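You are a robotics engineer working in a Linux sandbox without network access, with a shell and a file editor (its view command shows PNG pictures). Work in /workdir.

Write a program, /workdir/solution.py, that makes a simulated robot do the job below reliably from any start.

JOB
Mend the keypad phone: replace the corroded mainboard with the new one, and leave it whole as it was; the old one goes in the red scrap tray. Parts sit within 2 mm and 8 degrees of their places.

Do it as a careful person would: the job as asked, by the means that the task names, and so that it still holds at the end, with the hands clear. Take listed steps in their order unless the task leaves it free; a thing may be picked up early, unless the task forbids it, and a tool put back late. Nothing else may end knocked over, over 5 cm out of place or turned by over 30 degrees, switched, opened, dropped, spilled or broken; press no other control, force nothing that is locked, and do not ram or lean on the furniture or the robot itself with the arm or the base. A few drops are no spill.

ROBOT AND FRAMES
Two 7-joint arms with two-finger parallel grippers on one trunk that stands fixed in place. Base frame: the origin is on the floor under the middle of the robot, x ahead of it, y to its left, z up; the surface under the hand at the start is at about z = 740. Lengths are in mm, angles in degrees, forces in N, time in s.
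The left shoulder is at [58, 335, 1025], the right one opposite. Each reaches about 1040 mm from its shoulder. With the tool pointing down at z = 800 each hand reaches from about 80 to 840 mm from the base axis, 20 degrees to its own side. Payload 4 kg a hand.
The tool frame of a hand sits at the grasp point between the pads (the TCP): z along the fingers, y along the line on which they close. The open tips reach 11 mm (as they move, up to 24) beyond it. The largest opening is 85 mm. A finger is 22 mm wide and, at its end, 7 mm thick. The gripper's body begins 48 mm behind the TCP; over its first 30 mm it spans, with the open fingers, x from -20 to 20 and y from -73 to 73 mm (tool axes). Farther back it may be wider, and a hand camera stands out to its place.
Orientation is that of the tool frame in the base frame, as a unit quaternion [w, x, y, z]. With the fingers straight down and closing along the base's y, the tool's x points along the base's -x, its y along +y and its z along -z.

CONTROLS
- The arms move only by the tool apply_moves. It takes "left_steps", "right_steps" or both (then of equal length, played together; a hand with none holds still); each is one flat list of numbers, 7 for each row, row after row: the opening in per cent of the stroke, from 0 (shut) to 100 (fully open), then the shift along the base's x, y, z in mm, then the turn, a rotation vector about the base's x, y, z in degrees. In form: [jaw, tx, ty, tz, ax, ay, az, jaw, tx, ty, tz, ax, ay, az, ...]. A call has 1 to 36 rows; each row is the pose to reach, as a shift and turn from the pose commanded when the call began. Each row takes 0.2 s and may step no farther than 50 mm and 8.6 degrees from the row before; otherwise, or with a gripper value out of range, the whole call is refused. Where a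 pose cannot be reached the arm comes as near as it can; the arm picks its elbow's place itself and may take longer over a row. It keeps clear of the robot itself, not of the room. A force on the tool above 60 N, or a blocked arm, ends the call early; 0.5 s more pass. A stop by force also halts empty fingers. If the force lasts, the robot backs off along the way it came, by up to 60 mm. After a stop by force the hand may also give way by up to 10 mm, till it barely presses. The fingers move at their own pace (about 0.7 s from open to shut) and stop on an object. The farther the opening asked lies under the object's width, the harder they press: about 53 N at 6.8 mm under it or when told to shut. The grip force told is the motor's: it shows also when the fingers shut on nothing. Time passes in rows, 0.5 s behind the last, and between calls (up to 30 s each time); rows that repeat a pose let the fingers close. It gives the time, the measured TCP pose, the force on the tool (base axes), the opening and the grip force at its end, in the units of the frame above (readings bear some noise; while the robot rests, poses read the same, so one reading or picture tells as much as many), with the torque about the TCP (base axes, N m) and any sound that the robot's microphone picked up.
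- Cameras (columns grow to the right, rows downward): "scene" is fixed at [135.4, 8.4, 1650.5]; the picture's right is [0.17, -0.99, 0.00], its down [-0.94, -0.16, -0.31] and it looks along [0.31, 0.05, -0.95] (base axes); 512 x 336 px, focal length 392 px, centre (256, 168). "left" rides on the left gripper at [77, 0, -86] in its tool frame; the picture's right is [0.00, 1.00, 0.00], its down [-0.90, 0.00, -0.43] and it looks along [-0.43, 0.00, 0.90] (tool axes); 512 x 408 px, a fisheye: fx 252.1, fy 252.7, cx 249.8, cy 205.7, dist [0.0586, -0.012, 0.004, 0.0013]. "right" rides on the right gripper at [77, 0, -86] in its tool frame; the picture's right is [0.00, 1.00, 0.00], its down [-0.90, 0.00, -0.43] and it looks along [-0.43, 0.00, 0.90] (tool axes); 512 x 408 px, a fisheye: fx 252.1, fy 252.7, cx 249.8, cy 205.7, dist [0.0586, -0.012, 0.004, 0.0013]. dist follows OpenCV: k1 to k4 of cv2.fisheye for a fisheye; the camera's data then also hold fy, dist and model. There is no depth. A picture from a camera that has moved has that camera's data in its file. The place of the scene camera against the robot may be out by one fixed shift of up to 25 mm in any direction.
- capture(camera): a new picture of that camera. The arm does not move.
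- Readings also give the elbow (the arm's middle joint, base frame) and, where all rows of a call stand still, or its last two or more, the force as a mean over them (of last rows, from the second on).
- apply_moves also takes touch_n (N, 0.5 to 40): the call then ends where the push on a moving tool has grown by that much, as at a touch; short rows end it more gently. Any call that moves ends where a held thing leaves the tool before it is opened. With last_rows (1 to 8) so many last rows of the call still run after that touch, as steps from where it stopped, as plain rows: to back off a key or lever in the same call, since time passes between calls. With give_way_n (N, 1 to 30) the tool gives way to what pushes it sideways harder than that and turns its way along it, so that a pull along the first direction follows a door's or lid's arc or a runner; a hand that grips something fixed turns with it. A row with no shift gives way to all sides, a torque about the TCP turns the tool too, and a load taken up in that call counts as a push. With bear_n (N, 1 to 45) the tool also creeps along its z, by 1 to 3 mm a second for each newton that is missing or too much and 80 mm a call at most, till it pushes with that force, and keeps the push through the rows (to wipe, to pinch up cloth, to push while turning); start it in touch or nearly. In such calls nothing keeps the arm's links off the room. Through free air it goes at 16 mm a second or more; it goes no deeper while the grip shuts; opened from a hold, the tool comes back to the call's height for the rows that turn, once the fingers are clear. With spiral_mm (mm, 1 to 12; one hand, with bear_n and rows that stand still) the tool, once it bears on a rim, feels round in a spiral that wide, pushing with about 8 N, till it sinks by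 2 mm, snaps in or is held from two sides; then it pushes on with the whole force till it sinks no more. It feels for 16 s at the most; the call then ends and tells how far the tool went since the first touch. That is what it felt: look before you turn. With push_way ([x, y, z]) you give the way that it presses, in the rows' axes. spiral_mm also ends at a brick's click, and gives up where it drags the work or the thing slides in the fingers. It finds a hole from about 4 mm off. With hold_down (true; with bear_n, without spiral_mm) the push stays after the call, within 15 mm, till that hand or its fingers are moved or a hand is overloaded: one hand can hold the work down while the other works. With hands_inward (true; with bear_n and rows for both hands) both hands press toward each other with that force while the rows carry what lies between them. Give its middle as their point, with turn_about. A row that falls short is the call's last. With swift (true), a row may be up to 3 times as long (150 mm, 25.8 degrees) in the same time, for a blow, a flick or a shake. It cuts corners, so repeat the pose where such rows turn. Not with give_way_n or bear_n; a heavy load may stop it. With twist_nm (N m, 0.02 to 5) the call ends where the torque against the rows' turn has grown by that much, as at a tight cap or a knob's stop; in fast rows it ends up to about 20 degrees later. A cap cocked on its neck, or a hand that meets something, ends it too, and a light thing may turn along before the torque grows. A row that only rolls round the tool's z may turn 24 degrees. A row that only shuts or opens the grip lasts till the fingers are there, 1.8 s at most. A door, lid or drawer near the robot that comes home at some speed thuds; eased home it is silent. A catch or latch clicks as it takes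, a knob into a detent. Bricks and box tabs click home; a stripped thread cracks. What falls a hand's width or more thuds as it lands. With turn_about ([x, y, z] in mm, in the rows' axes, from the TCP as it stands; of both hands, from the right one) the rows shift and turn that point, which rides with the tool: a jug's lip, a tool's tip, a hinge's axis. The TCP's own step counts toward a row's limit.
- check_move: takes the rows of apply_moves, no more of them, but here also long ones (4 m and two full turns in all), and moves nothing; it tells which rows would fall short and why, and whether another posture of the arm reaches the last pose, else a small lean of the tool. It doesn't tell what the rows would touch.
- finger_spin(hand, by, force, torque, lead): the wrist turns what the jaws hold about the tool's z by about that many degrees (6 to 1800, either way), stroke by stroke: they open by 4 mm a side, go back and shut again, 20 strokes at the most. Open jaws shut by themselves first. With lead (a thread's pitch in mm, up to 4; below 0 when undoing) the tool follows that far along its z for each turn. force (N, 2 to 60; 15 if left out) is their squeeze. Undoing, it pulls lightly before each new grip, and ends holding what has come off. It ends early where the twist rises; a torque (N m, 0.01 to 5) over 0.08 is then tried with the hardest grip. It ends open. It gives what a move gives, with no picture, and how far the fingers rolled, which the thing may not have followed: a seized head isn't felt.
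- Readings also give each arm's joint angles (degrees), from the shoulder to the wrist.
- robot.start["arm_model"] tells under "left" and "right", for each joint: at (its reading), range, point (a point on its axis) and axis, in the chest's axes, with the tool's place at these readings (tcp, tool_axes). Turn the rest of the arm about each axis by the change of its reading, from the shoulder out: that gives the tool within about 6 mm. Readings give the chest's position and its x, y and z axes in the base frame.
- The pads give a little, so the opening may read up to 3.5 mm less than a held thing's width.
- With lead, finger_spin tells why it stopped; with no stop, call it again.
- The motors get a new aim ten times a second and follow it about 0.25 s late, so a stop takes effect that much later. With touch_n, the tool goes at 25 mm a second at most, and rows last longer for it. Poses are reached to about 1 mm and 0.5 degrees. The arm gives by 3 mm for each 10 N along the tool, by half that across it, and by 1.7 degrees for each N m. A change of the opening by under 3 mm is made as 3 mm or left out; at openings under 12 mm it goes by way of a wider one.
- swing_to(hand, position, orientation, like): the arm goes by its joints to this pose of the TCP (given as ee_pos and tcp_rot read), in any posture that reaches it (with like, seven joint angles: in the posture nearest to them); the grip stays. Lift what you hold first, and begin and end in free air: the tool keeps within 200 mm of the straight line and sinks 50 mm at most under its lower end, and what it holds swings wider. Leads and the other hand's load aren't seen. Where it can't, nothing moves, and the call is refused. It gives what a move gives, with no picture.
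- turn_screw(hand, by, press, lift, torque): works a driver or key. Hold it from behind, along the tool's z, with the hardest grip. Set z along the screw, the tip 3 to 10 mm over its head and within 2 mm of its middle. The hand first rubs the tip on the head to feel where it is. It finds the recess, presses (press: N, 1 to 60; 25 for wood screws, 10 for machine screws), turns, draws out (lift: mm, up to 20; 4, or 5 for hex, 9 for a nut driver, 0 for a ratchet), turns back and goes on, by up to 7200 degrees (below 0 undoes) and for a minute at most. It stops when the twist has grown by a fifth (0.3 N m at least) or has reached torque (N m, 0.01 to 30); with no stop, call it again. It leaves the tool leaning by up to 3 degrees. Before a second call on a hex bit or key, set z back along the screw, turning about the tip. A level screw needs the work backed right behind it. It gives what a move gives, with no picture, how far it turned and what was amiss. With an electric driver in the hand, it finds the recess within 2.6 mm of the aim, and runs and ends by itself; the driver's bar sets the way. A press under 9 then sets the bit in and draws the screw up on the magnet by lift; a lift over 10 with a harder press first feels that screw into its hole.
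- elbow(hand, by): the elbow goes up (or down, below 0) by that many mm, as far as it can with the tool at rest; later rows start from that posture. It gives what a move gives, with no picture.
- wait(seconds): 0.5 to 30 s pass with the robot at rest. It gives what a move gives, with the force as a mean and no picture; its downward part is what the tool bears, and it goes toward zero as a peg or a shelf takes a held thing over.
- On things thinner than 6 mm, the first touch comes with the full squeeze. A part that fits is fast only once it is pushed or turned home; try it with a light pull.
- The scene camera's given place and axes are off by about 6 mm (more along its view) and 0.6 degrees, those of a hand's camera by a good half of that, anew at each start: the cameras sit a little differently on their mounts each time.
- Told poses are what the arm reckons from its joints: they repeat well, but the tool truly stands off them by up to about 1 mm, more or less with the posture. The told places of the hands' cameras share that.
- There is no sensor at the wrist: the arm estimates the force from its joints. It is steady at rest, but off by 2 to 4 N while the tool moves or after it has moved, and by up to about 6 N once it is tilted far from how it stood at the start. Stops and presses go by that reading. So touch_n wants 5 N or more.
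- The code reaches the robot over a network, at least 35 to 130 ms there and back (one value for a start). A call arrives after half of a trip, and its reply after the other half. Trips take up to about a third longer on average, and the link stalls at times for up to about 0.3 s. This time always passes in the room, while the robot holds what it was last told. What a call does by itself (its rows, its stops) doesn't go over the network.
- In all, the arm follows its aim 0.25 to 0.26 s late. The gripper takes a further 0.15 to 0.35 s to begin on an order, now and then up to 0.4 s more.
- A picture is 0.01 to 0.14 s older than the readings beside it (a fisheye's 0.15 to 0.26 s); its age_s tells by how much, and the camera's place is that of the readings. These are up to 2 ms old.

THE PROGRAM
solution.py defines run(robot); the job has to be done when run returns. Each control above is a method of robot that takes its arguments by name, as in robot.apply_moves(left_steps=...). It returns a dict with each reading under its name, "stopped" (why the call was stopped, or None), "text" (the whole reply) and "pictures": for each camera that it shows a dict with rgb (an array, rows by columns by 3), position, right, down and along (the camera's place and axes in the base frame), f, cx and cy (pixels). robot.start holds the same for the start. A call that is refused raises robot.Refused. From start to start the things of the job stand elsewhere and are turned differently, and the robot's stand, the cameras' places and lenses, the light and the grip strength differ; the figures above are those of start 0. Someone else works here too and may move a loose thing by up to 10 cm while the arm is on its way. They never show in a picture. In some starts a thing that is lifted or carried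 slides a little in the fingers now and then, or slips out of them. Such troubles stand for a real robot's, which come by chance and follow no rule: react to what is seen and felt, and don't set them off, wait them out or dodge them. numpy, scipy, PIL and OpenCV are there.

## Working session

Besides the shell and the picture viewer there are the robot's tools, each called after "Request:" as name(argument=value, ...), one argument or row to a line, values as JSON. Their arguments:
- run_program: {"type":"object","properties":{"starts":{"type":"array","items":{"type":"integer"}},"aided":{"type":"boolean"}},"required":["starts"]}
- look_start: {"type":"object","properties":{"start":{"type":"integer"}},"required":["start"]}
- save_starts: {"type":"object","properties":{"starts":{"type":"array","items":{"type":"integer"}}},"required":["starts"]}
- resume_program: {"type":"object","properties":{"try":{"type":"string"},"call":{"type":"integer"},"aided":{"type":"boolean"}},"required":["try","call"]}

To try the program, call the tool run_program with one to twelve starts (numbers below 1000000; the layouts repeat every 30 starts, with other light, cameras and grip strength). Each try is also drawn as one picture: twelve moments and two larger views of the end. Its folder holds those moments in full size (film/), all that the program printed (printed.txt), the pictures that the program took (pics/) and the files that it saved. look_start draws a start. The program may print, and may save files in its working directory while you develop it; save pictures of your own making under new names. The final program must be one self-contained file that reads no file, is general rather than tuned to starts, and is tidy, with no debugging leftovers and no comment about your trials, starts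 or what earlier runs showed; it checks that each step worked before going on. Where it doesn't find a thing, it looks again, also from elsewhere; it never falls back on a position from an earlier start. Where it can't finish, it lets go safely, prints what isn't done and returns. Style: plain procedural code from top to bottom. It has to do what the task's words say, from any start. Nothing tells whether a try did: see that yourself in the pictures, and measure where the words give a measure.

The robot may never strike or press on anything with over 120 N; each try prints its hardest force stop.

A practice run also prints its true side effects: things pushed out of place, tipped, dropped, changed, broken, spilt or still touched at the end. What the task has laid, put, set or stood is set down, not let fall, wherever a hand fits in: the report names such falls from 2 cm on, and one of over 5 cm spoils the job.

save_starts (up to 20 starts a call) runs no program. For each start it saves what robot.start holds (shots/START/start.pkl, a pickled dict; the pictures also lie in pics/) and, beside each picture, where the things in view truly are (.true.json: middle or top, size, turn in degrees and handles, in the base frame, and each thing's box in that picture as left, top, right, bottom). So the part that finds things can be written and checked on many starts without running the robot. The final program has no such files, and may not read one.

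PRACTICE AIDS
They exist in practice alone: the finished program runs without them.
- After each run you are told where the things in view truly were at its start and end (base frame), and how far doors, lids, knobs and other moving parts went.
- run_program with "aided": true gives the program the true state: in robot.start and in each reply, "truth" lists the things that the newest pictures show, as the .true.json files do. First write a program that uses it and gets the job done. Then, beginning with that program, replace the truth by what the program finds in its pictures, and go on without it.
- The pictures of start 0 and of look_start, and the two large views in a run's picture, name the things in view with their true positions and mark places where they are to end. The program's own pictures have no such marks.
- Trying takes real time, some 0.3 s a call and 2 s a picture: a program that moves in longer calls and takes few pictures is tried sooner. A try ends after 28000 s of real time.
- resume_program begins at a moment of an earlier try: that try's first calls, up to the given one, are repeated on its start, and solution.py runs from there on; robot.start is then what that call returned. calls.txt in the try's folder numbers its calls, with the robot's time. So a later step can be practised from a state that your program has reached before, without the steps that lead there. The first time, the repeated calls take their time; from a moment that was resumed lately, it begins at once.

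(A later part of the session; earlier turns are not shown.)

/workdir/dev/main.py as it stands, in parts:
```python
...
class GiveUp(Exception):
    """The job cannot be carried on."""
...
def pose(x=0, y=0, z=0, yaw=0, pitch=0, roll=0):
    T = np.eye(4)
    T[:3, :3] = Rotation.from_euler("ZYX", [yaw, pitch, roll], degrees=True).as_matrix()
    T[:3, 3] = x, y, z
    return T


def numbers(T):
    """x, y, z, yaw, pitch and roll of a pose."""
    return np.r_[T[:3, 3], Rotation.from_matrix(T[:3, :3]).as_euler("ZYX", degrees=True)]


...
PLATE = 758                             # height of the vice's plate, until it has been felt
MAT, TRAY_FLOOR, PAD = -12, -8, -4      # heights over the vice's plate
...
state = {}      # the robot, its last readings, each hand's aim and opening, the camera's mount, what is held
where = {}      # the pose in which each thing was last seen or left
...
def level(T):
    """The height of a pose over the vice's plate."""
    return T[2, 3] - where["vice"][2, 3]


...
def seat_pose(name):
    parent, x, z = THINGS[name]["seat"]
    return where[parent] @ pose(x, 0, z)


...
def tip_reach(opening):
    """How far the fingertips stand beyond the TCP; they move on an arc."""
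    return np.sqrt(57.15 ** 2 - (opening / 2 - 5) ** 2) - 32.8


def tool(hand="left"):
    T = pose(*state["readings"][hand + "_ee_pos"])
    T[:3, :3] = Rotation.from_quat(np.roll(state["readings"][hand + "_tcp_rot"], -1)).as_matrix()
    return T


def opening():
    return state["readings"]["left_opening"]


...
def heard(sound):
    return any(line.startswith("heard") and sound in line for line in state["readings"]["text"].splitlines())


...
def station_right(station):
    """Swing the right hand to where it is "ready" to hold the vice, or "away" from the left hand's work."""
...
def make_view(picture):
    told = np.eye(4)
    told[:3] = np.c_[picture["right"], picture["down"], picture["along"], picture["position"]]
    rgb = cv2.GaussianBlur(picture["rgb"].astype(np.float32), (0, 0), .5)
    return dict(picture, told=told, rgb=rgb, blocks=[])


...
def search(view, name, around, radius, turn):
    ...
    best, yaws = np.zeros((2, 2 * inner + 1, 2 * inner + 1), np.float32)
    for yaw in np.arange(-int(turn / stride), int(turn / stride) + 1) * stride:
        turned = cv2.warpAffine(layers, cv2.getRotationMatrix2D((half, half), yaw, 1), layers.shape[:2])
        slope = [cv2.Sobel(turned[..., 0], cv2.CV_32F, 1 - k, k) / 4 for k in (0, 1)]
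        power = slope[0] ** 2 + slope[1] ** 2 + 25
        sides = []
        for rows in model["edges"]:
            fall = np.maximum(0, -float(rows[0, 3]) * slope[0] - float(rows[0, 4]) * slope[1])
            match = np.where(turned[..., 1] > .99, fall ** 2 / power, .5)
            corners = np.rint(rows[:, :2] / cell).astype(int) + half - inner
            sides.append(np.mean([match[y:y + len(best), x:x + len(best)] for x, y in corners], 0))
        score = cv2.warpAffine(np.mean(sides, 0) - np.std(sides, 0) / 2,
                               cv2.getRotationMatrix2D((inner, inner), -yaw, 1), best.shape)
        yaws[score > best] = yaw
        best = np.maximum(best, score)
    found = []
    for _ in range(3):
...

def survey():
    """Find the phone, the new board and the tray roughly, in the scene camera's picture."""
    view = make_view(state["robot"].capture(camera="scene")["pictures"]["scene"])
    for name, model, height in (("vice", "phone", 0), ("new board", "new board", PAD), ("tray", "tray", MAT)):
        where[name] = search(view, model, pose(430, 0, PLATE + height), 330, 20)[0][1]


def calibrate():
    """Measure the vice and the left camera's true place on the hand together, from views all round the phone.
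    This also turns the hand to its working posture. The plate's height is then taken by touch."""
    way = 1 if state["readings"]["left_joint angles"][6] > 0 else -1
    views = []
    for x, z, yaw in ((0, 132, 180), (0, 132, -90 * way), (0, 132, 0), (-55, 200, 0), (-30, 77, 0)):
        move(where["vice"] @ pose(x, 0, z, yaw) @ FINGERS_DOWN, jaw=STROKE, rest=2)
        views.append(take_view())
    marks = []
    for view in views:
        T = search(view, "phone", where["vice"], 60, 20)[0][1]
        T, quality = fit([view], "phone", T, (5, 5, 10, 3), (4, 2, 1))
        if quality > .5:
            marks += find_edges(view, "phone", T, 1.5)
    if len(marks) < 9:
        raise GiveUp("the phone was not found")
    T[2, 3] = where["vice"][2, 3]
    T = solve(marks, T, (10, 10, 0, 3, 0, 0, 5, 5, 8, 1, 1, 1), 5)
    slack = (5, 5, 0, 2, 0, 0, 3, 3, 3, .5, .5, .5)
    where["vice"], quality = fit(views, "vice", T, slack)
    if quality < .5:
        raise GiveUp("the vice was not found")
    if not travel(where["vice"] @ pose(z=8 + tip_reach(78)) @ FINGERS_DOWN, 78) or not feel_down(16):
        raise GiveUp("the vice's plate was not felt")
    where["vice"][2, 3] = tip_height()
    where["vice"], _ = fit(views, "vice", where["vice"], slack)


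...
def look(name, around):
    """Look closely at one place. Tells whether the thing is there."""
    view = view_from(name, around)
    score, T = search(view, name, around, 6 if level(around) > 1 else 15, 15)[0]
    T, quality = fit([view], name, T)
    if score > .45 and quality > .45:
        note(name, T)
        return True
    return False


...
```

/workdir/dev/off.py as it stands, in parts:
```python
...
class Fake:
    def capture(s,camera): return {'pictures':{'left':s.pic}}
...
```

```bash
cd /workdir && python3 - <<'E'
s=open('dev/main.py').read()
i=s.index('def survey():'); j=s.index('def calibrate():')
s=s[:i]+'''def survey():
    """Find the phone, the new board and the tray roughly, with the right arm out of the way for a second look."""
    wanted = (("vice", "phone", 0), ("new board", "new board", PAD), ("tray", "tray", MAT))
    for eye in ("scene", "scene", "left", "scene"):
        view = make_view(state["robot"].capture(camera=eye)["pictures"][eye])
        for name, model, height in wanted:
            if name not in where:
                score, T = search(view, model, pose(430, 0, PLATE + height), 330, 20)[0]
                if score > .65:
                    where[name] = T
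        if "vice" in where:
            station_right("away")
        if len(where) == len(wanted):
            return
    raise GiveUp("the phone, the new board or the tray was not found")


'''+s[j:]
s=s.replace('''    survey()
    station_right("ready")
    calibrate()
    for name, height in (("new board", PAD), ("tray", MAT)):
        where[name][2, 3] = where["vice"][2, 3] + height
''','''    survey()
    rough = where["vice"][:3, 3].copy()
    calibrate()
    for name in ("new board", "tray"):
        where[name][:3, 3] += where["vice"][:3, 3] - rough
''')
s=s.replace('fall ** 2 / power, .5)','fall ** 2 / power, .35)')
s=s.replace('if score > .45 and quality > .45','if score > .4 and quality > .45')
open('dev/main.py','w').write(s)
E
cat > dev/hook.py <<'E'


# ---- debugging hook
import pickle, time as _time
np.set_printoptions(precision=1, suppress=True, linewidth=200)
DBG = dict(n=0, truth=[], save=True)
TN = {"battery cover": "battery cover", "camera cover": "camera cover", "mid frame": "mid frame", "shield lid": "shield",
      "small camera": "small cam", "old board": "corroded", "new board": "new main", "tray": "scrap tray", "vice": "phone vice", "ringer": "ringer"}
def _t(): return '%6.0f' % state["readings"]["time_s"]
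def _truth(name):
    for t in DBG["truth"]:
        if "centre" not in t: continue
        if (name == "battery" and "batt" in t["name"] and "cover" not in t["name"]) or TN.get(name, "?") in t["name"]:
            return t
def _err(name, T):
    t = _truth(name)
    if not t: return 'no truth'
    return 'err %5.1f %5.1f z %4.1f yaw %4.1f tilt %s' % (T[0, 3] - t["centre"][0], T[1, 3] - t["centre"][1], T[2, 3] - t["foot_top_z"][0] - 12 * (name == "vice"), (numbers(T)[3] - t["yaw"] - 90 + 180) % 360 - 180, t["tilt"])
class _Robot:
    def __init__(s, r): s.r = r; s.start = r.start; s.Refused = r.Refused
    def __getattr__(s, k):
        f = getattr(s.r, k)
        def g(**kw):
            out = f(**kw)
            if k == "capture":
                DBG["truth"] = out.get("truth") or []; DBG["pic"] = out["pictures"][kw["camera"]]
            else:
                for l in out["text"].splitlines():
                    if l.startswith("heard") and not any(x in l for x in ("pop", "snap")): print(_t(), '   SOUND', l)
                if out["stopped"] and not ("touch_n" in kw and "touch" in out["stopped"]): print(_t(), '   STOPPED', out["stopped"][:150])
            return out
        return g
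_take_view = take_view
def take_view():
    v = _take_view(); DBG["n"] += 1
    if DBG["save"]:
        pickle.dump(dict(pic=DBG["pic"], truth=DBG["truth"], r={k: x for k, x in state["readings"].items() if k not in ("pictures", "truth")},
                         mount=state["mount"], where=dict(where), held=state["held"], grip=state.get("grip")), open('v%03d.pkl' % DBG["n"], 'wb'))
    return v
_search, _fit = search, fit
def search(*a):
    o = _search(*a); DBG["score"] = o[0][0]; return o
def fit(*a):
    o = _fit(*a); DBG["q"] = o[1]; DBG["T"] = o[0]; return o
_look = look
def look(name, around):
    ok = _look(name, around)
    print(_t(), 'v%03d look %-13s %s s %.2f q %.2f' % (DBG["n"], name, 'ok' if ok else 'NO', DBG["score"], DBG["q"]), 'd', numbers(inv(around) @ DBG["T"])[[0, 1, 3]], 'lvl %.1f' % level(around), _err(name, DBG["T"]), flush=True)
    return ok
_calibrate = calibrate
def calibrate():
    _calibrate(); print(_t(), 'calibrated q %.2f' % DBG["q"], numbers(state["mount"]), numbers(where["vice"]), _err("vice", where["vice"]), flush=True)
_pick = pick
def pick(name):
    _pick(name); print(_t(), '     picked', name, 'grip', state["grip"][:3, 3], 'tips %.1f' % (state["grip"][2, 3] - tip_reach(opening())), 'op', opening(), 'g', state["readings"]["left_grip_force"], 'q %.2f' % DBG["q"], flush=True)
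_wiggle = wiggle
def wiggle(r):
    name = state["held"]; g = seat_pose(name) @ state["grip"]; a = (tool() - g)[:3, 3]; _wiggle(r)
    print(_t(), '     wiggle', name, a, '->', (tool() - g)[:3, 3], 'F', state["readings"]["left_wrist_force"], flush=True)
_release = release
def release():
    name = state["held"]; print(_t(), '     release', name, 'lvl %.1f' % level(tool() @ inv(state["grip"]))); _release()
_nudge = nudge
def nudge(up):
    a = tool()[2, 3]; _nudge(up)
    if up != -1.2: print('[%.1f %.0fN%s]' % (level(tool()) - tip_reach(opening()), state["readings"]["left_wrist_force"][2], ' pop' * heard("pop") + ' snap' * heard("snap")), end='\n' if heard("pop") or heard("snap") else ' ')
_run = run
def run(robot):
    _run(_Robot(robot)); print(_t(), 'end')
E
cat dev/main.py dev/hook.py > solution.py && python3 -c "import solution"
```

```text
(no output)
```

Request:
run_program(
  starts=[0,9,15,26],
  aided=true,
)

```text
start 0: the program ran to its end; ended at 53 s after 41 calls; force stops 0; side effects: none; picture: runs/023_start0/film.png
truly, at the start (base frame, mm): new mainboard middle [485.0, 0.0, 756.0], turned -90.0 degrees; front shell middle [430.0, 115.0, 763.0], turned -90.0 degrees; mid frame middle [430.0, 115.0, 769.0], turned -90.0 degrees; battery cover middle [405.0, 115.0, 777.0], turned -90.0 degrees; camera cover middle [467.0, 115.0, 777.0], turned -90.0 degrees; red scrap tray top [385.0, -120.0, 750.0], turned -90.0 degrees; scrap tray middle [385.0, -120.0, 755.0], turned -90.0 degrees; phone vice middle [430.0, 115.0, 754.0], turned -90.0 degrees; grey work board middle [430.0, 115.0, 747.0], turned -90.0 degrees; keypad phone leaflet middle [722.0, 77.0, 873.0], turned -95.0 degrees
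truly, at the end (base frame, mm): new mainboard middle [485.0, 0.0, 756.0], turned -90.0 degrees; front shell middle [430.0, 115.0, 763.0], turned -90.0 degrees; mid frame middle [430.0, 115.0, 769.0], turned -90.0 degrees; battery cover middle [405.0, 115.0, 777.0], turned -90.0 degrees; camera cover middle [467.0, 115.0, 777.0], turned -90.0 degrees; red scrap tray top [385.0, -120.0, 750.0], turned -90.0 degrees; scrap tray middle [385.0, -120.0, 755.0], turned -90.0 degrees; phone vice middle [430.0, 115.0, 754.0], turned -90.0 degrees; grey work board middle [430.0, 115.0, 747.0], turned -90.0 degrees; keypad phone leaflet middle [722.0, 77.0, 873.0], turned -95.0 degrees
    22    STOPPED stopped in row 13 (left hand): the force on the tool changed by as much as was asked; the commanded pose now lies on the row's line, as far along as t
    26 calibrated q 1.00 [ 1.   2.5 -1.1 -0.2  0.1 -0.4] [430.2 114.3 758.2   0.1   0.    0. ] err   0.2  -0.7 z  0.2 yaw  0.1 tilt 0
    28 v006 look vice          NO s 0.63 q 0.00 d [1.7 0.  0. ] lvl 0.0 err   1.9  -0.7 z  0.2 yaw  0.1 tilt 0
The vice is not where it was; searching.
    32 v008 look vice          NO s 0.64 q 0.00 d [3.5 0.  0. ] lvl 0.0 err   1.9  -0.7 z  0.2 yaw  0.1 tilt 0
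    41 v012 look vice          NO s 0.63 q 0.00 d [1.7 0.  0. ] lvl 0.0 err   1.2  -0.6 z  0.2 yaw  0.1 tilt 0
    44 v014 look vice          NO s 0.62 q 0.00 d [-0.  0.  0.] lvl 0.0 err   1.3  -0.8 z  0.2 yaw  0.1 tilt 0
    52 v017 look vice          NO s 0.48 q 0.00 d [ 1.7 -1.7  0. ] lvl 0.0 err -36.1 -237.0 z  0.2 yaw  0.1 tilt 0
Stopped: the vice was not found. Not done: take out the battery cover, take out the camera cover, take out the battery, take out the ringer, take out the mid frame, take out the shield lid, take out the small camera, put the old board in the scrap tray, fit the new board, fit the small camera, fit the shield lid, fit the mid frame, fit the ringer, fit the battery, fit the camera cover, fit the battery cover.
    53 end

start 9: the program ran to its end; ended at 277 s after 195 calls; force stops 0; side effects: none; picture: runs/023_start9/film.png
truly, at the start (base frame, mm): new mainboard middle [435.0, -50.0, 756.0], turned -90.0 degrees; front shell middle [380.0, 65.0, 763.0], turned -90.0 degrees; mid frame middle [380.0, 65.0, 769.0], turned -90.0 degrees; battery cover middle [355.0, 65.0, 777.0], turned -90.0 degrees; camera cover middle [417.0, 65.0, 777.0], turned -90.0 degrees; red scrap tray top [335.0, -170.0, 750.0], turned -90.0 degrees; keypad phone leaflet middle [684.0, 73.0, 873.0], turned -100.0 degrees; phone vice middle [380.0, 65.0, 754.0], turned -90.0 degrees; grey work board middle [380.0, 65.0, 747.0], turned -90.0 degrees; scrap tray middle [335.0, -170.0, 755.0], turned -90.0 degrees
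truly, at the end (base frame, mm): new mainboard middle [435.0, -50.0, 756.0], turned -90.0 degrees; small camera middle [483.0, 339.0, 767.0], turned -90.0 degrees; slim battery middle [424.0, 259.0, 749.0], turned -90.0 degrees; ringer middle [369.0, 260.0, 749.0], turned -90.0 degrees; front shell middle [437.0, 339.0, 759.0], turned -90.0 degrees; mid frame middle [437.0, 339.0, 765.0], turned -90.0 degrees; battery cover middle [482.0, 169.0, 750.0], turned -90.0 degrees; camera cover middle [492.0, 258.0, 750.0], turned -90.0 degrees; red scrap tray top [335.0, -170.0, 750.0], turned -90.0 degrees; phone vice middle [380.0, 65.0, 754.0], turned -90.0 degrees; scrap tray middle [335.0, -170.0, 755.0], turned -90.0 degrees; grey work board middle [380.0, 65.0, 747.0], turned -90.0 degrees; keypad phone leaflet middle [684.0, 73.0, 873.0], turned -100.0 degrees
e force on the tool changed by as much as was asked; the commanded pose now lies on the row's line, as far along as th
   212      release mid frame lvl 0.8
   216 v031 look mid frame     NO s 0.67 q 0.33 d [-4.2 -0.6 -1.4] lvl -4.0 err  -5.3  -0.2 z -4.7 yaw -1.6 tilt 0
The mid frame is not where it was; searching.
   223 v033 look mid frame     NO s 0.76 q 0.43 d [2.4 0.6 1.6] lvl -4.0 err  -0.3   0.9 z -4.7 yaw -0.3 tilt 0
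   224 v034 look mid frame     NO s 0.52 q 0.04 d [ 2.7 -3.1 -0. ] lvl -12.0 err  -6.1  -2.8 z -12.7 yaw -0.3 tilt 0
   226 v035 look mid frame     NO s 0.50 q 0.04 d [-8.4  7.4 -0.2] lvl -4.0 err  16.5 -69.8 z -4.7 yaw -0.4 tilt 0
   233 v037 look mid frame     NO s 0.79 q 0.37 d [1.  0.7 1.7] lvl -4.0 err  -0.4  -1.1 z -4.7 yaw -0.2 tilt 0
   234 v038 look mid frame     NO s 0.54 q -0.00 d [2.2 2.6 1.6] lvl -12.0 err  -5.4  -2.4 z -12.7 yaw -0.3 tilt 0
   240 v040 look mid frame     NO s 0.76 q 0.22 d [-4.1 -3.9 -0.1] lvl -4.0 err  -6.4  -1.3 z -4.7 yaw -0.3 tilt 0
   242 v041 look mid frame     NO s 0.52 q 0.10 d [ 3.4 -5.1 -4.2] lvl -12.0 err  -5.1  -1.0 z -12.7 yaw -4.4 tilt 0
   243 v042 look mid frame     NO s 0.47 q 0.42 d [-0.4 -4.4  6.6] lvl -12.0 err  24.4 -81.0 z -12.7 yaw -0.1 tilt 0
   249 v044 look mid frame     NO s 0.57 q 0.05 d [ 5.  -1.3 -1.6] lvl -12.0 err   0.5  -2.6 z -12.7 yaw -0.2 tilt 0
   251 v045 look mid frame     NO s 0.84 q 0.36 d [-1.9  0.5 -0. ] lvl -4.0 err  -4.8  -1.0 z -4.7 yaw -0.3 tilt 0
   257 v047 look mid frame     NO s 0.68 q 0.32 d [-3.1 -0.6 -1.4] lvl -4.0 err  -4.6   0.1 z -4.7 yaw -1.6 tilt 0
   259 v048 look mid frame     NO s 0.56 q 0.01 d [-6.3 -3.5 -0.1] lvl -12.0 err  -6.3  -2.9 z -12.7 yaw -0.3 tilt 0
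   260 v049 look mid frame     NO s 0.49 q 0.17 d [-10.9   7.2  -0. ] lvl -4.0 err  16.7 -69.7 z -4.7 yaw -0.3 tilt 0
   272 v052 look mid frame     NO s 0.51 q 0.18 d [ 1.1  0.8 -2.1] lvl -12.0 err  26.8 -77.0 z -12.7 yaw -7.2 tilt 0
   274 v053 look mid frame     NO s 0.50 q 0.25 d [-7.3 13.2 -0.2] lvl -4.0 err  16.8 -70.6 z -4.7 yaw -0.5 tilt 0
   276 v054 look mid frame     NO s 0.38 q 0.20 d [ 2.4 -0.  -0.1] lvl -12.0 err  71.0 -170.8 z -12.7 yaw -0.3 tilt 0
Stopped: the mid frame was not found. Not done: take out the mid frame, take out the shield lid, take out the small camera, put the old board in the scrap tray, fit the new board, fit the small camera, fit the shield lid, fit the mid frame, fit the ringer, fit the battery, fit the camera cover, fit the battery cover.
   277 end

start 15: the program ran to its end; ended at 54 s after 42 calls; force stops 0; side effects: none; picture: runs/023_start15/film.png
truly, at the start (base frame, mm): new mainboard middle [485.0, 50.0, 756.0], turned -90.0 degrees; front shell middle [430.0, 165.0, 763.0], turned -90.0 degrees; mid frame middle [430.0, 165.0, 769.0], turned -90.0 degrees; battery cover middle [405.0, 165.0, 777.0], turned -90.0 degrees; camera cover middle [467.0, 165.0, 777.0], turned -90.0 degrees; red scrap tray top [385.0, -70.0, 750.0], turned -90.0 degrees; scrap tray middle [385.0, -70.0, 755.0], turned -90.0 degrees; phone vice middle [430.0, 165.0, 754.0], turned -90.0 degrees; grey work board middle [430.0, 165.0, 747.0], turned -90.0 degrees; keypad phone leaflet middle [745.0, 227.0, 873.0], turned -88.0 degrees
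truly, at the end (base frame, mm): new mainboard middle [485.0, 50.0, 756.0], turned -90.0 degrees; front shell middle [430.0, 165.0, 763.0], turned -90.0 degrees; mid frame middle [430.0, 165.0, 769.0], turned -90.0 degrees; battery cover middle [405.0, 165.0, 777.0], turned -90.0 degrees; camera cover middle [467.0, 165.0, 777.0], turned -90.0 degrees; red scrap tray top [385.0, -70.0, 750.0], turned -90.0 degrees; scrap tray middle [385.0, -70.0, 755.0], turned -90.0 degrees; phone vice middle [430.0, 165.0, 754.0], turned -90.0 degrees; grey work board middle [430.0, 165.0, 747.0], turned -90.0 degrees
    23    STOPPED stopped in row 14 (left hand): the force on the tool changed by as much as was asked; the commanded pose now lies on the row's line, as far along as t
    26 calibrated q 1.00 [ 0.7 -1.8 -3.   0.2 -0.2 -0. ] [429.7 164.7 757.7   0.1   0.    0. ] err  -0.3  -0.3 z -0.3 yaw  0.1 tilt 0
    29 v006 look vice          NO s 0.66 q 0.00 d [ 1.7  0.  -0. ] lvl 0.0 err   1.5  -0.3 z -0.3 yaw  0.1 tilt 0
The vice is not where it was; searching.
    33 v008 look vice          NO s 0.64 q 0.00 d [ 1.7  0.  -0. ] lvl 0.0 err   1.5  -0.3 z -0.3 yaw  0.1 tilt 0
    41 v012 look vice          NO s 0.65 q 0.00 d [ 1.7  0.  -0. ] lvl 0.0 err   0.8  -0.2 z -0.3 yaw  0.1 tilt 0
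    45 v014 look vice          NO s 0.64 q 0.00 d [ 0.  0. -0.] lvl 0.0 err   0.8  -0.4 z -0.3 yaw  0.1 tilt 0
    52 v017 look vice          NO s 0.40 q 0.00 d [  1.7 -12.1  -0. ] lvl 0.0 err -36.5 -247.0 z -0.3 yaw  0.1 tilt 0
Stopped: the vice was not found. Not done: take out the battery cover, take out the camera cover, take out the battery, take out the ringer, take out the mid frame, take out the shield lid, take out the small camera, put the old board in the scrap tray, fit the new board, fit the small camera, fit the shield lid, fit the mid frame, fit the ringer, fit the battery, fit the camera cover, fit the battery cover.
    54 end

start 26: the program ran to its end; ended at 239 s after 176 calls; force stops 0; side effects: none; picture: runs/023_start26/film.png
truly, at the start (base frame, mm): new mainboard middle [535.0, 50.0, 756.0], turned -90.0 degrees; front shell middle [480.0, 165.0, 763.0], turned -90.0 degrees; mid frame middle [480.0, 165.0, 769.0], turned -90.0 degrees; battery cover middle [455.0, 165.0, 777.0], turned -90.0 degrees; camera cover middle [517.0, 165.0, 777.0], turned -90.0 degrees; red scrap tray top [435.0, -70.0, 750.0], turned -90.0 degrees; scrap tray middle [435.0, -70.0, 755.0], turned -90.0 degrees; phone vice middle [480.0, 165.0, 754.0], turned -90.0 degrees; grey work board middle [480.0, 165.0, 747.0], turned -90.0 degrees; keypad phone leaflet middle [765.0, 240.0, 873.0], turned -86.0 degrees
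truly, at the end (base frame, mm): new mainboard middle [535.0, 50.0, 756.0], turned -90.0 degrees; small camera middle [527.0, 166.0, 771.0], turned -90.0 degrees; slim battery middle [522.0, 360.0, 749.0], turned -90.0 degrees; ringer middle [468.0, 359.0, 749.0], turned -90.0 degrees; front shell middle [480.0, 166.0, 763.0], turned -90.0 degrees; mid frame middle [480.0, 166.0, 769.0], turned -90.0 degrees; battery cover middle [580.0, 269.0, 750.0], turned -90.0 degrees; camera cover middle [590.0, 359.0, 750.0], turned -90.0 degrees; red scrap tray top [435.0, -70.0, 750.0], turned -90.0 degrees; scrap tray middle [435.0, -70.0, 755.0], turned -90.0 degrees; phone vice middle [480.0, 166.0, 754.0], turned -90.0 degrees; grey work board middle [480.0, 165.0, 747.0], turned -90.0 degrees
 the row's line, as far along as t
   170      release ringer lvl -12.0
   175 v029 look ringer        ok s 0.55 q 1.00 d [-0.  -0.4  0.4] lvl -12.0 err  -0.2  -0.4 z  0.8 yaw  0.3 tilt 0
   177 v030 look vice          ok s 0.75 q 1.00 d [ 0.  -0.3  0. ] lvl 0.0 err  -0.5  -1.2 z  0.8 yaw  0.1 tilt 0
   178 v031 look mid frame     NO s 0.98 q 0.30 d [-0.1 -0.2 -0.1] lvl 5.0 err  -0.5  -1.4 z  0.8 yaw -0.0 tilt 0
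The mid frame is not where it was; searching.
   184 v033 look mid frame     NO s 0.79 q 0.43 d [ 0.4  0.9 -0. ] lvl 0.0 err  -0.1  -0.3 z -4.2 yaw  0.1 tilt 0
   186 v034 look mid frame     NO s 0.56 q 0.35 d [5.  1.2 0.1] lvl 15.0 err   3.0   0.1 z 10.8 yaw  0.2 tilt 0
   187 v035 look mid frame     NO s 0.80 q 0.31 d [-1.9  0.5 -0.3] lvl 9.0 err  -0.9  -0.7 z  4.8 yaw -0.2 tilt 0
   193 v037 look mid frame     NO s 0.82 q 0.30 d [-2.1 -1.8 -0.5] lvl 9.0 err  -0.9  -2.0 z  4.8 yaw -0.5 tilt 0
   194 v038 look mid frame     NO s 0.58 q 0.25 d [ 0.6 -2.4  0. ] lvl 23.0 err   9.5   2.0 z 18.8 yaw  0.1 tilt 0
   195 v039 look mid frame     NO s 0.59 q 0.28 d [ 5.  -6.2 -0.3] lvl 15.0 err   3.1  -3.3 z 10.8 yaw -0.2 tilt 0
   206 v041 look mid frame     NO s 0.58 q 0.32 d [ 4.9  5.1 -0.1] lvl 15.0 err   2.7  -0.1 z 10.8 yaw -0.0 tilt 0
   208 v042 look mid frame     NO s 0.60 q 0.30 d [0.5 2.2 0.1] lvl 23.0 err   9.2  -6.1 z 18.8 yaw  0.2 tilt 0
   209 v043 look mid frame     NO s 0.66 q 0.35 d [ 2.5 -3.2 -0.2] lvl 0.0 err   0.4  -2.2 z -4.2 yaw -0.1 tilt 0
   216 v045 look mid frame     NO s 0.82 q 0.39 d [ 0.9  0.7 -0. ] lvl 0.0 err   0.2  -0.3 z -4.2 yaw  0.1 tilt 0
   217 v046 look mid frame     NO s 0.80 q 0.15 d [-1.7  0.8 -1.6] lvl 9.0 err  -0.8  -1.7 z  4.8 yaw -1.5 tilt 0
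   218 v047 look mid frame     NO s 0.68 q 0.40 d [2.2 2.7 0.1] lvl 15.0 err   3.0   0.1 z 10.8 yaw  0.2 tilt 0
   225 v049 look mid frame     NO s 0.75 q 0.35 d [ 2.8 -0.7  0. ] lvl 0.0 err   0.3  -2.0 z -4.2 yaw  0.1 tilt 0
   226 v050 look mid frame     NO s 0.83 q 0.27 d [ 0.2  0.5 -0.3] lvl 9.0 err  -0.7  -0.8 z  4.8 yaw -0.2 tilt 0
   227 v051 look mid frame     NO s 0.63 q 0.39 d [-4.7  1.5  0.1] lvl 15.0 err  11.4   0.2 z 10.8 yaw  0.2 tilt 0
Stopped: the mid frame was not found. Not done: take out the mid frame, take out the shield lid, take out the small camera, put the old board in the scrap tray, fit the new board, fit the small camera, fit the shield lid, fit the mid frame, fit the ringer, fit the battery, fit the camera cover, fit the battery cover.
   239 end
```

```bash
cd /workdir && grep -v STOPPED runs/023_start9/printed.txt | head -50 | cut -c1-220; grep -v STOPPED runs/023_start26/printed.txt | head -36 | cut -c1-200; grep STOPPED runs/023_start9/printed.txt | cut -c1-100 | head -20
```

```text
    26 calibrated q 1.00 [ 2.8 -5.7 -7.4  0.3  0.1  0.4] [379.7  64.6 758.3  -0.3   0.    0. ] err  -0.3  -0.4 z  0.3 yaw -0.3 tilt 0
    29 v006 look vice          ok s 0.64 q 1.00 d [ 0.1 -0.2  0.1] lvl 0.0 err  -0.2  -0.6 z  0.3 yaw -0.2 tilt 0
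    31 v007 look battery cover ok s 0.96 q 1.00 d [-1.  -0.4 -0.1] lvl 15.0 err  -1.6  -0.9 z  0.3 yaw -0.3 tilt 0
[16.4 -4N] [16.4 -6N] [21.4 0N pop]
    56      picked battery cover grip [ 0.8  0.  21.7] tips 1.8 op 53.9 g 43.2 q 1.00
    65      release battery cover lvl -11.6
    70 v009 look battery cover ok s 0.99 q 1.00 d [ 1.7 -0.7  0. ] lvl -12.0 err  -0.1  -0.6 z  0.3 yaw -0.2 tilt 0
    72 v010 look vice          ok s 0.84 q 1.00 d [-0.2  0.1 -0.1] lvl 0.0 err  -0.5  -0.6 z  0.3 yaw -0.2 tilt 0
    74 v011 look camera cover  ok s 0.98 q 1.00 d [-0.  -0.1  0. ] lvl 15.0 err  -0.4  -0.8 z  0.3 yaw -0.2 tilt 0
[16.9 -1N] [17.0 -7N] [17.5 -10N] [23.2 1N pop]
    98      picked camera cover grip [ 0.9  0.  21.8] tips 1.9 op 53.9 g 44.0 q 1.00
   108      release camera cover lvl -11.9
   113 v013 look camera cover  ok s 0.98 q 1.00 d [ 1.  -1.2  0.1] lvl -12.0 err  -0.4  -0.1 z  0.3 yaw -0.2 tilt 0
   115 v014 look vice          NO s 0.85 q 0.00 d [-0.2 -0.1  0. ] lvl 0.0 err  -0.7  -0.7 z  0.3 yaw -0.2 tilt 0
The vice is not where it was; searching.
   119 v016 look vice          NO s 0.84 q 0.00 d [ 0. -0. -0.] lvl 0.0 err  -2.2  -0.6 z  0.3 yaw -0.2 tilt 0
   123 v018 look vice          ok s 0.84 q 1.00 d [ 0.3  1.4 -0. ] lvl 0.0 err  -0.5  -0.6 z  0.3 yaw -0.2 tilt 0
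   124 v019 look battery       ok s 0.99 q 1.00 d [-0.  -0.4 -0.1] lvl 15.0 err  -0.5  -0.9 z  0.3 yaw -0.3 tilt 0
   134      picked battery grip [ 0.1  0.  24. ] tips 1.2 op 36.0 g 25.2 q 1.00
   143      release battery lvl -11.9
   148 v021 look battery       ok s 0.99 q 1.00 d [ 1.1 -0.9 -0.1] lvl -12.0 err  -0.4  -0.5 z  0.3 yaw -0.4 tilt 0
   150 v022 look vice          NO s 0.69 q 0.00 d [-0.1 -0.3  0. ] lvl 0.0 err  -0.5  -0.9 z  0.3 yaw -0.2 tilt 0
The vice is not where it was; searching.
   154 v024 look vice          ok s 0.69 q 1.00 d [-0.  -0.2 -0. ] lvl 0.0 err  -0.5  -0.8 z  0.3 yaw -0.2 tilt 0
   156 v025 look ringer        ok s 0.87 q 1.00 d [-0.6  0.2  0. ] lvl 15.0 err  -1.0  -0.7 z  0.3 yaw -0.2 tilt 0
   164      picked ringer grip [ 0.1  0.  25.4] tips 1.2 op 18.0 g 25.1 q 1.00
   173      release ringer lvl -12.5
   178 v027 look ringer        ok s 0.73 q 1.00 d [ 0.2 -0.2 -0.4] lvl -12.0 err  -0.2  -0.6 z  0.3 yaw -0.6 tilt 0
   180 v028 look vice          ok s 0.68 q 1.00 d [-0.  -0.1  0. ] lvl 0.0 err  -0.5  -0.9 z  0.3 yaw -0.2 tilt 0
   182 v029 look mid frame     ok s 0.97 q 0.89 d [-0.  -0.1 -0. ] lvl 5.0 err  -0.5  -1.0 z  0.3 yaw -0.3 tilt 0
[7.9 -2N] [7.9 -5N] [8.0 -9N] [8.0 -12N] [8.1 -14N] [17.5 1N pop]
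   204      picked mid frame grip [-0.3  0.  23.3] tips 3.4 op 53.9 g 43.5 q 1.00
   212      release mid frame lvl 0.8
   216 v031 look mid frame     NO s 0.67 q 0.33 d [-4.2 -0.6 -1.4] lvl -4.0 err  -5.3  -0.2 z -4.7 yaw -1.6 tilt 0
The mid frame is not where it was; searching.
   223 v033 look mid frame     NO s 0.76 q 0.43 d [2.4 0.6 1.6] lvl -4.0 err  -0.3   0.9 z -4.7 yaw -0.3 tilt 0
   224 v034 look mid frame     NO s 0.52 q 0.04 d [ 2.7 -3.1 -0. ] lvl -12.0 err  -6.1  -2.8 z -12.7 yaw -0.3 tilt 0
   226 v035 look mid frame     NO s 0.50 q 0.04 d [-8.4  7.4 -0.2] lvl -4.0 err  16.5 -69.8 z -4.7 yaw -0.4 tilt 0
   233 v037 look mid frame     NO s 0.79 q 0.37 d [1.  0.7 1.7] lvl -4.0 err  -0.4  -1.1 z -4.7 yaw -0.2 tilt 0
   234 v038 look mid frame     NO s 0.54 q -0.00 d [2.2 2.6 1.6] lvl -12.0 err  -5.4  -2.4 z -12.7 yaw -0.3 tilt 0
   240 v040 look mid frame     NO s 0.76 q 0.22 d [-4.1 -3.9 -0.1] lvl -4.0 err  -6.4  -1.3 z -4.7 yaw -0.3 tilt 0
   242 v041 look mid frame     NO s 0.52 q 0.10 d [ 3.4 -5.1 -4.2] lvl -12.0 err  -5.1  -1.0 z -12.7 yaw -4.4 tilt 0
   243 v042 look mid frame     NO s 0.47 q 0.42 d [-0.4 -4.4  6.6] lvl -12.0 err  24.4 -81.0 z -12.7 yaw -0.1 tilt 0
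   249 v044 look mid frame     NO s 0.57 q 0.05 d [ 5.  -1.3 -1.6] lvl -12.0 err   0.5  -2.6 z -12.7 yaw -0.2 tilt 0
   251 v045 look mid frame     NO s 0.84 q 0.36 d [-1.9  0.5 -0. ] lvl -4.0 err  -4.8  -1.0 z -4.7 yaw -0.3 tilt 0
   257 v047 look mid frame     NO s 0.68 q 0.32 d [-3.1 -0.6 -1.4] lvl -4.0 err  -4.6   0.1 z -4.7 yaw -1.6 tilt 0
   259 v048 look mid frame     NO s 0.56 q 0.01 d [-6.3 -3.5 -0.1] lvl -12.0 err  -6.3  -2.9 z -12.7 yaw -0.3 tilt 0
   260 v049 look mid frame     NO s 0.49 q 0.17 d [-10.9   7.2  -0. ] lvl -4.0 err  16.7 -69.7 z -4.7 yaw -0.3 tilt 0
   272 v052 look mid frame     NO s 0.51 q 0.18 d [ 1.1  0.8 -2.1] lvl -12.0 err  26.8 -77.0 z -12.7 yaw -7.2 tilt 0
   274 v053 look mid frame     NO s 0.50 q 0.25 d [-7.3 13.2 -0.2] lvl -4.0 err  16.8 -70.6 z -4.7 yaw -0.5 tilt 0
    26 calibrated q 1.00 [ 4.2  0.7 -7.9  0.   0.1 -0.1] [479.5 163.9 758.8  -0.1   0.    0. ] err  -0.5  -1.1 z  0.8 yaw -0.1 tilt 0
    29 v006 look vice          NO s 0.61 q 0.00 d [1.7 0.  0. ] lvl 0.0 err   1.2  -1.1 z  0.8 yaw -0.1 tilt 0
The vice is not where it was; searching.
    32 v008 look vice          NO s 0.61 q 0.00 d [1.7 0.  0. ] lvl 0.0 err   1.2  -1.1 z  0.8 yaw -0.1 tilt 0
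    40 v012 look vice          NO s 0.60 q 0.00 d [1.7 1.7 0. ] lvl 0.0 err   0.5   0.5 z  0.8 yaw -0.1 tilt 0
    44 v014 look vice          ok s 0.60 q 1.00 d [0.8 0.2 0.1] lvl 0.0 err  -0.4  -0.7 z  0.8 yaw -0.0 tilt 0
    46 v015 look battery cover ok s 0.95 q 0.96 d [-0.  -0.1  0. ] lvl 15.0 err  -0.8  -0.7 z  0.8 yaw -0.0 tilt 0
[17.3 -2N] [17.3 -7N] [17.3 -10N] [23.8 0N pop]
    72      picked battery cover grip [ 0.2  0.  22.6] tips 2.7 op 54.1 g 36.7 q 1.00
    80      release battery cover lvl -11.9
    85 v017 look battery cover ok s 0.99 q 1.00 d [ 0.8 -0.4 -0.5] lvl -12.0 err   0.5  -0.6 z  0.8 yaw -0.6 tilt 0
    86 v018 look vice          ok s 0.87 q 1.00 d [-0.3  0.   0.1] lvl 0.0 err  -0.7  -0.7 z  0.8 yaw  0.1 tilt 0
    88 v019 look camera cover  ok s 0.97 q 1.00 d [ 0.1  0.1 -0.2] lvl 15.0 err  -0.5  -0.5 z  0.8 yaw -0.1 tilt 0
[16.7 -2N] [16.7 -5N] [22.1 1N pop]
   107      picked camera cover grip [-0.4  0.  22. ] tips 2.1 op 54.1 g 36.7 q 1.00
   116      release camera cover lvl -11.4
   121 v021 look camera cover  ok s 0.98 q 1.00 d [ 0.2 -0.4  0.2] lvl -12.0 err   0.1  -0.7 z  0.8 yaw  0.1 tilt 0
   123 v022 look vice          ok s 0.85 q 1.00 d [0.1 0.4 0. ] lvl 0.0 err  -0.6  -1.3 z  0.8 yaw  0.1 tilt 0
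   124 v023 look battery       ok s 0.99 q 1.00 d [0.5 0.1 0.1] lvl 15.0 err  -0.1  -1.3 z  0.8 yaw  0.2 tilt 0
   135      picked battery grip [ 0.1  0.  24.4] tips 1.5 op 36.0 g 16.5 q 1.00
   144      release battery lvl -11.7
   149 v025 look battery       ok s 0.99 q 1.00 d [ 0.5  0.1 -0.3] lvl -12.0 err   0.4  -1.1 z  0.8 yaw -0.4 tilt 0
   152 v026 look vice          ok s 0.82 q 1.00 d [0.1 0.5 0. ] lvl 0.0 err  -0.5  -0.8 z  0.8 yaw  0.1 tilt 0
   153 v027 look ringer        ok s 0.94 q 1.00 d [ 0.3 -0.6  0. ] lvl 15.0 err  -0.2  -1.4 z  0.8 yaw  0.1 tilt 0
   161      picked ringer grip [ 0.3  0.  25.1] tips 0.9 op 17.9 g 18.5 q 1.00
   170      release ringer lvl -12.0
   175 v029 look ringer        ok s 0.55 q 1.00 d [-0.  -0.4  0.4] lvl -12.0 err  -0.2  -0.4 z  0.8 yaw  0.3 tilt 0
   177 v030 look vice          ok s 0.75 q 1.00 d [ 0.  -0.3  0. ] lvl 0.0 err  -0.5  -1.2 z  0.8 yaw  0.1 tilt 0
   178 v031 look mid frame     NO s 0.98 q 0.30 d [-0.1 -0.2 -0.1] lvl 5.0 err  -0.5  -1.4 z  0.8 yaw -0.0 tilt 0
The mid frame is not where it was; searching.
   184 v033 look mid frame     NO s 0.79 q 0.43 d [ 0.4  0.9 -0. ] lvl 0.0 err  -0.1  -0.3 z -4.2 yaw  0.1 tilt 0
   186 v034 look mid frame     NO s 0.56 q 0.35 d [5.  1.2 0.1] lvl 15.0 err   3.0   0.1 z 10.8 yaw  0.2 tilt 0
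   187 v035 look mid frame     NO s 0.80 q 0.31 d [-1.9  0.5 -0.3] lvl 9.0 err  -0.9  -0.7 z  4.8 yaw -0.2 tilt 0
   193 v037 look mid frame     NO s 0.82 q 0.30 d [-2.1 -1.8 -0.5] lvl 9.0 err  -0.9  -2.0 z  4.8 yaw -0.5 tilt 0
   194 v038 look mid frame     NO s 0.58 q 0.25 d [ 0.6 -2.4  0. ] lvl 23.0 err   9.5   2.0 z 18.8 yaw  0.1 tilt 0
   195 v039 look mid frame     NO s 0.59 q 0.28 d [ 5.  -6.2 -0.3] lvl 15.0 err   3.1  -3.3 z 10.8 yaw -0.2 tilt 0
    23    STOPPED stopped in row 13 (left hand): the force on the tool changed by as much as was ask
    61    STOPPED stopped in row 16 (left hand): the force on the tool changed by as much as was ask
    83    STOPPED stopped in row 1 (right hand): the arm was blocked (upper arm on something outside
    87    STOPPED stopped in row 9 (right hand): the arm was blocked; the commanded pose is now the 
    96    STOPPED stopped in row 2 (right hand): the arm was blocked (upper arm on something outside
    97    STOPPED stopped in row 2 (right hand): the arm was blocked; the commanded pose is now the 
   104    STOPPED stopped in row 15 (left hand): the force on the tool changed by as much as was ask
   139    STOPPED stopped in row 15 (left hand): the force on the tool changed by as much as was ask
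   169    STOPPED stopped in row 17 (left hand): the force on the tool changed by as much as was ask
   202    STOPPED stopped in row 4 (right hand): the arm was blocked; the commanded pose is now the 
   210    STOPPED stopped in row 4 (left hand): the force on the tool changed by as much as was aske
```

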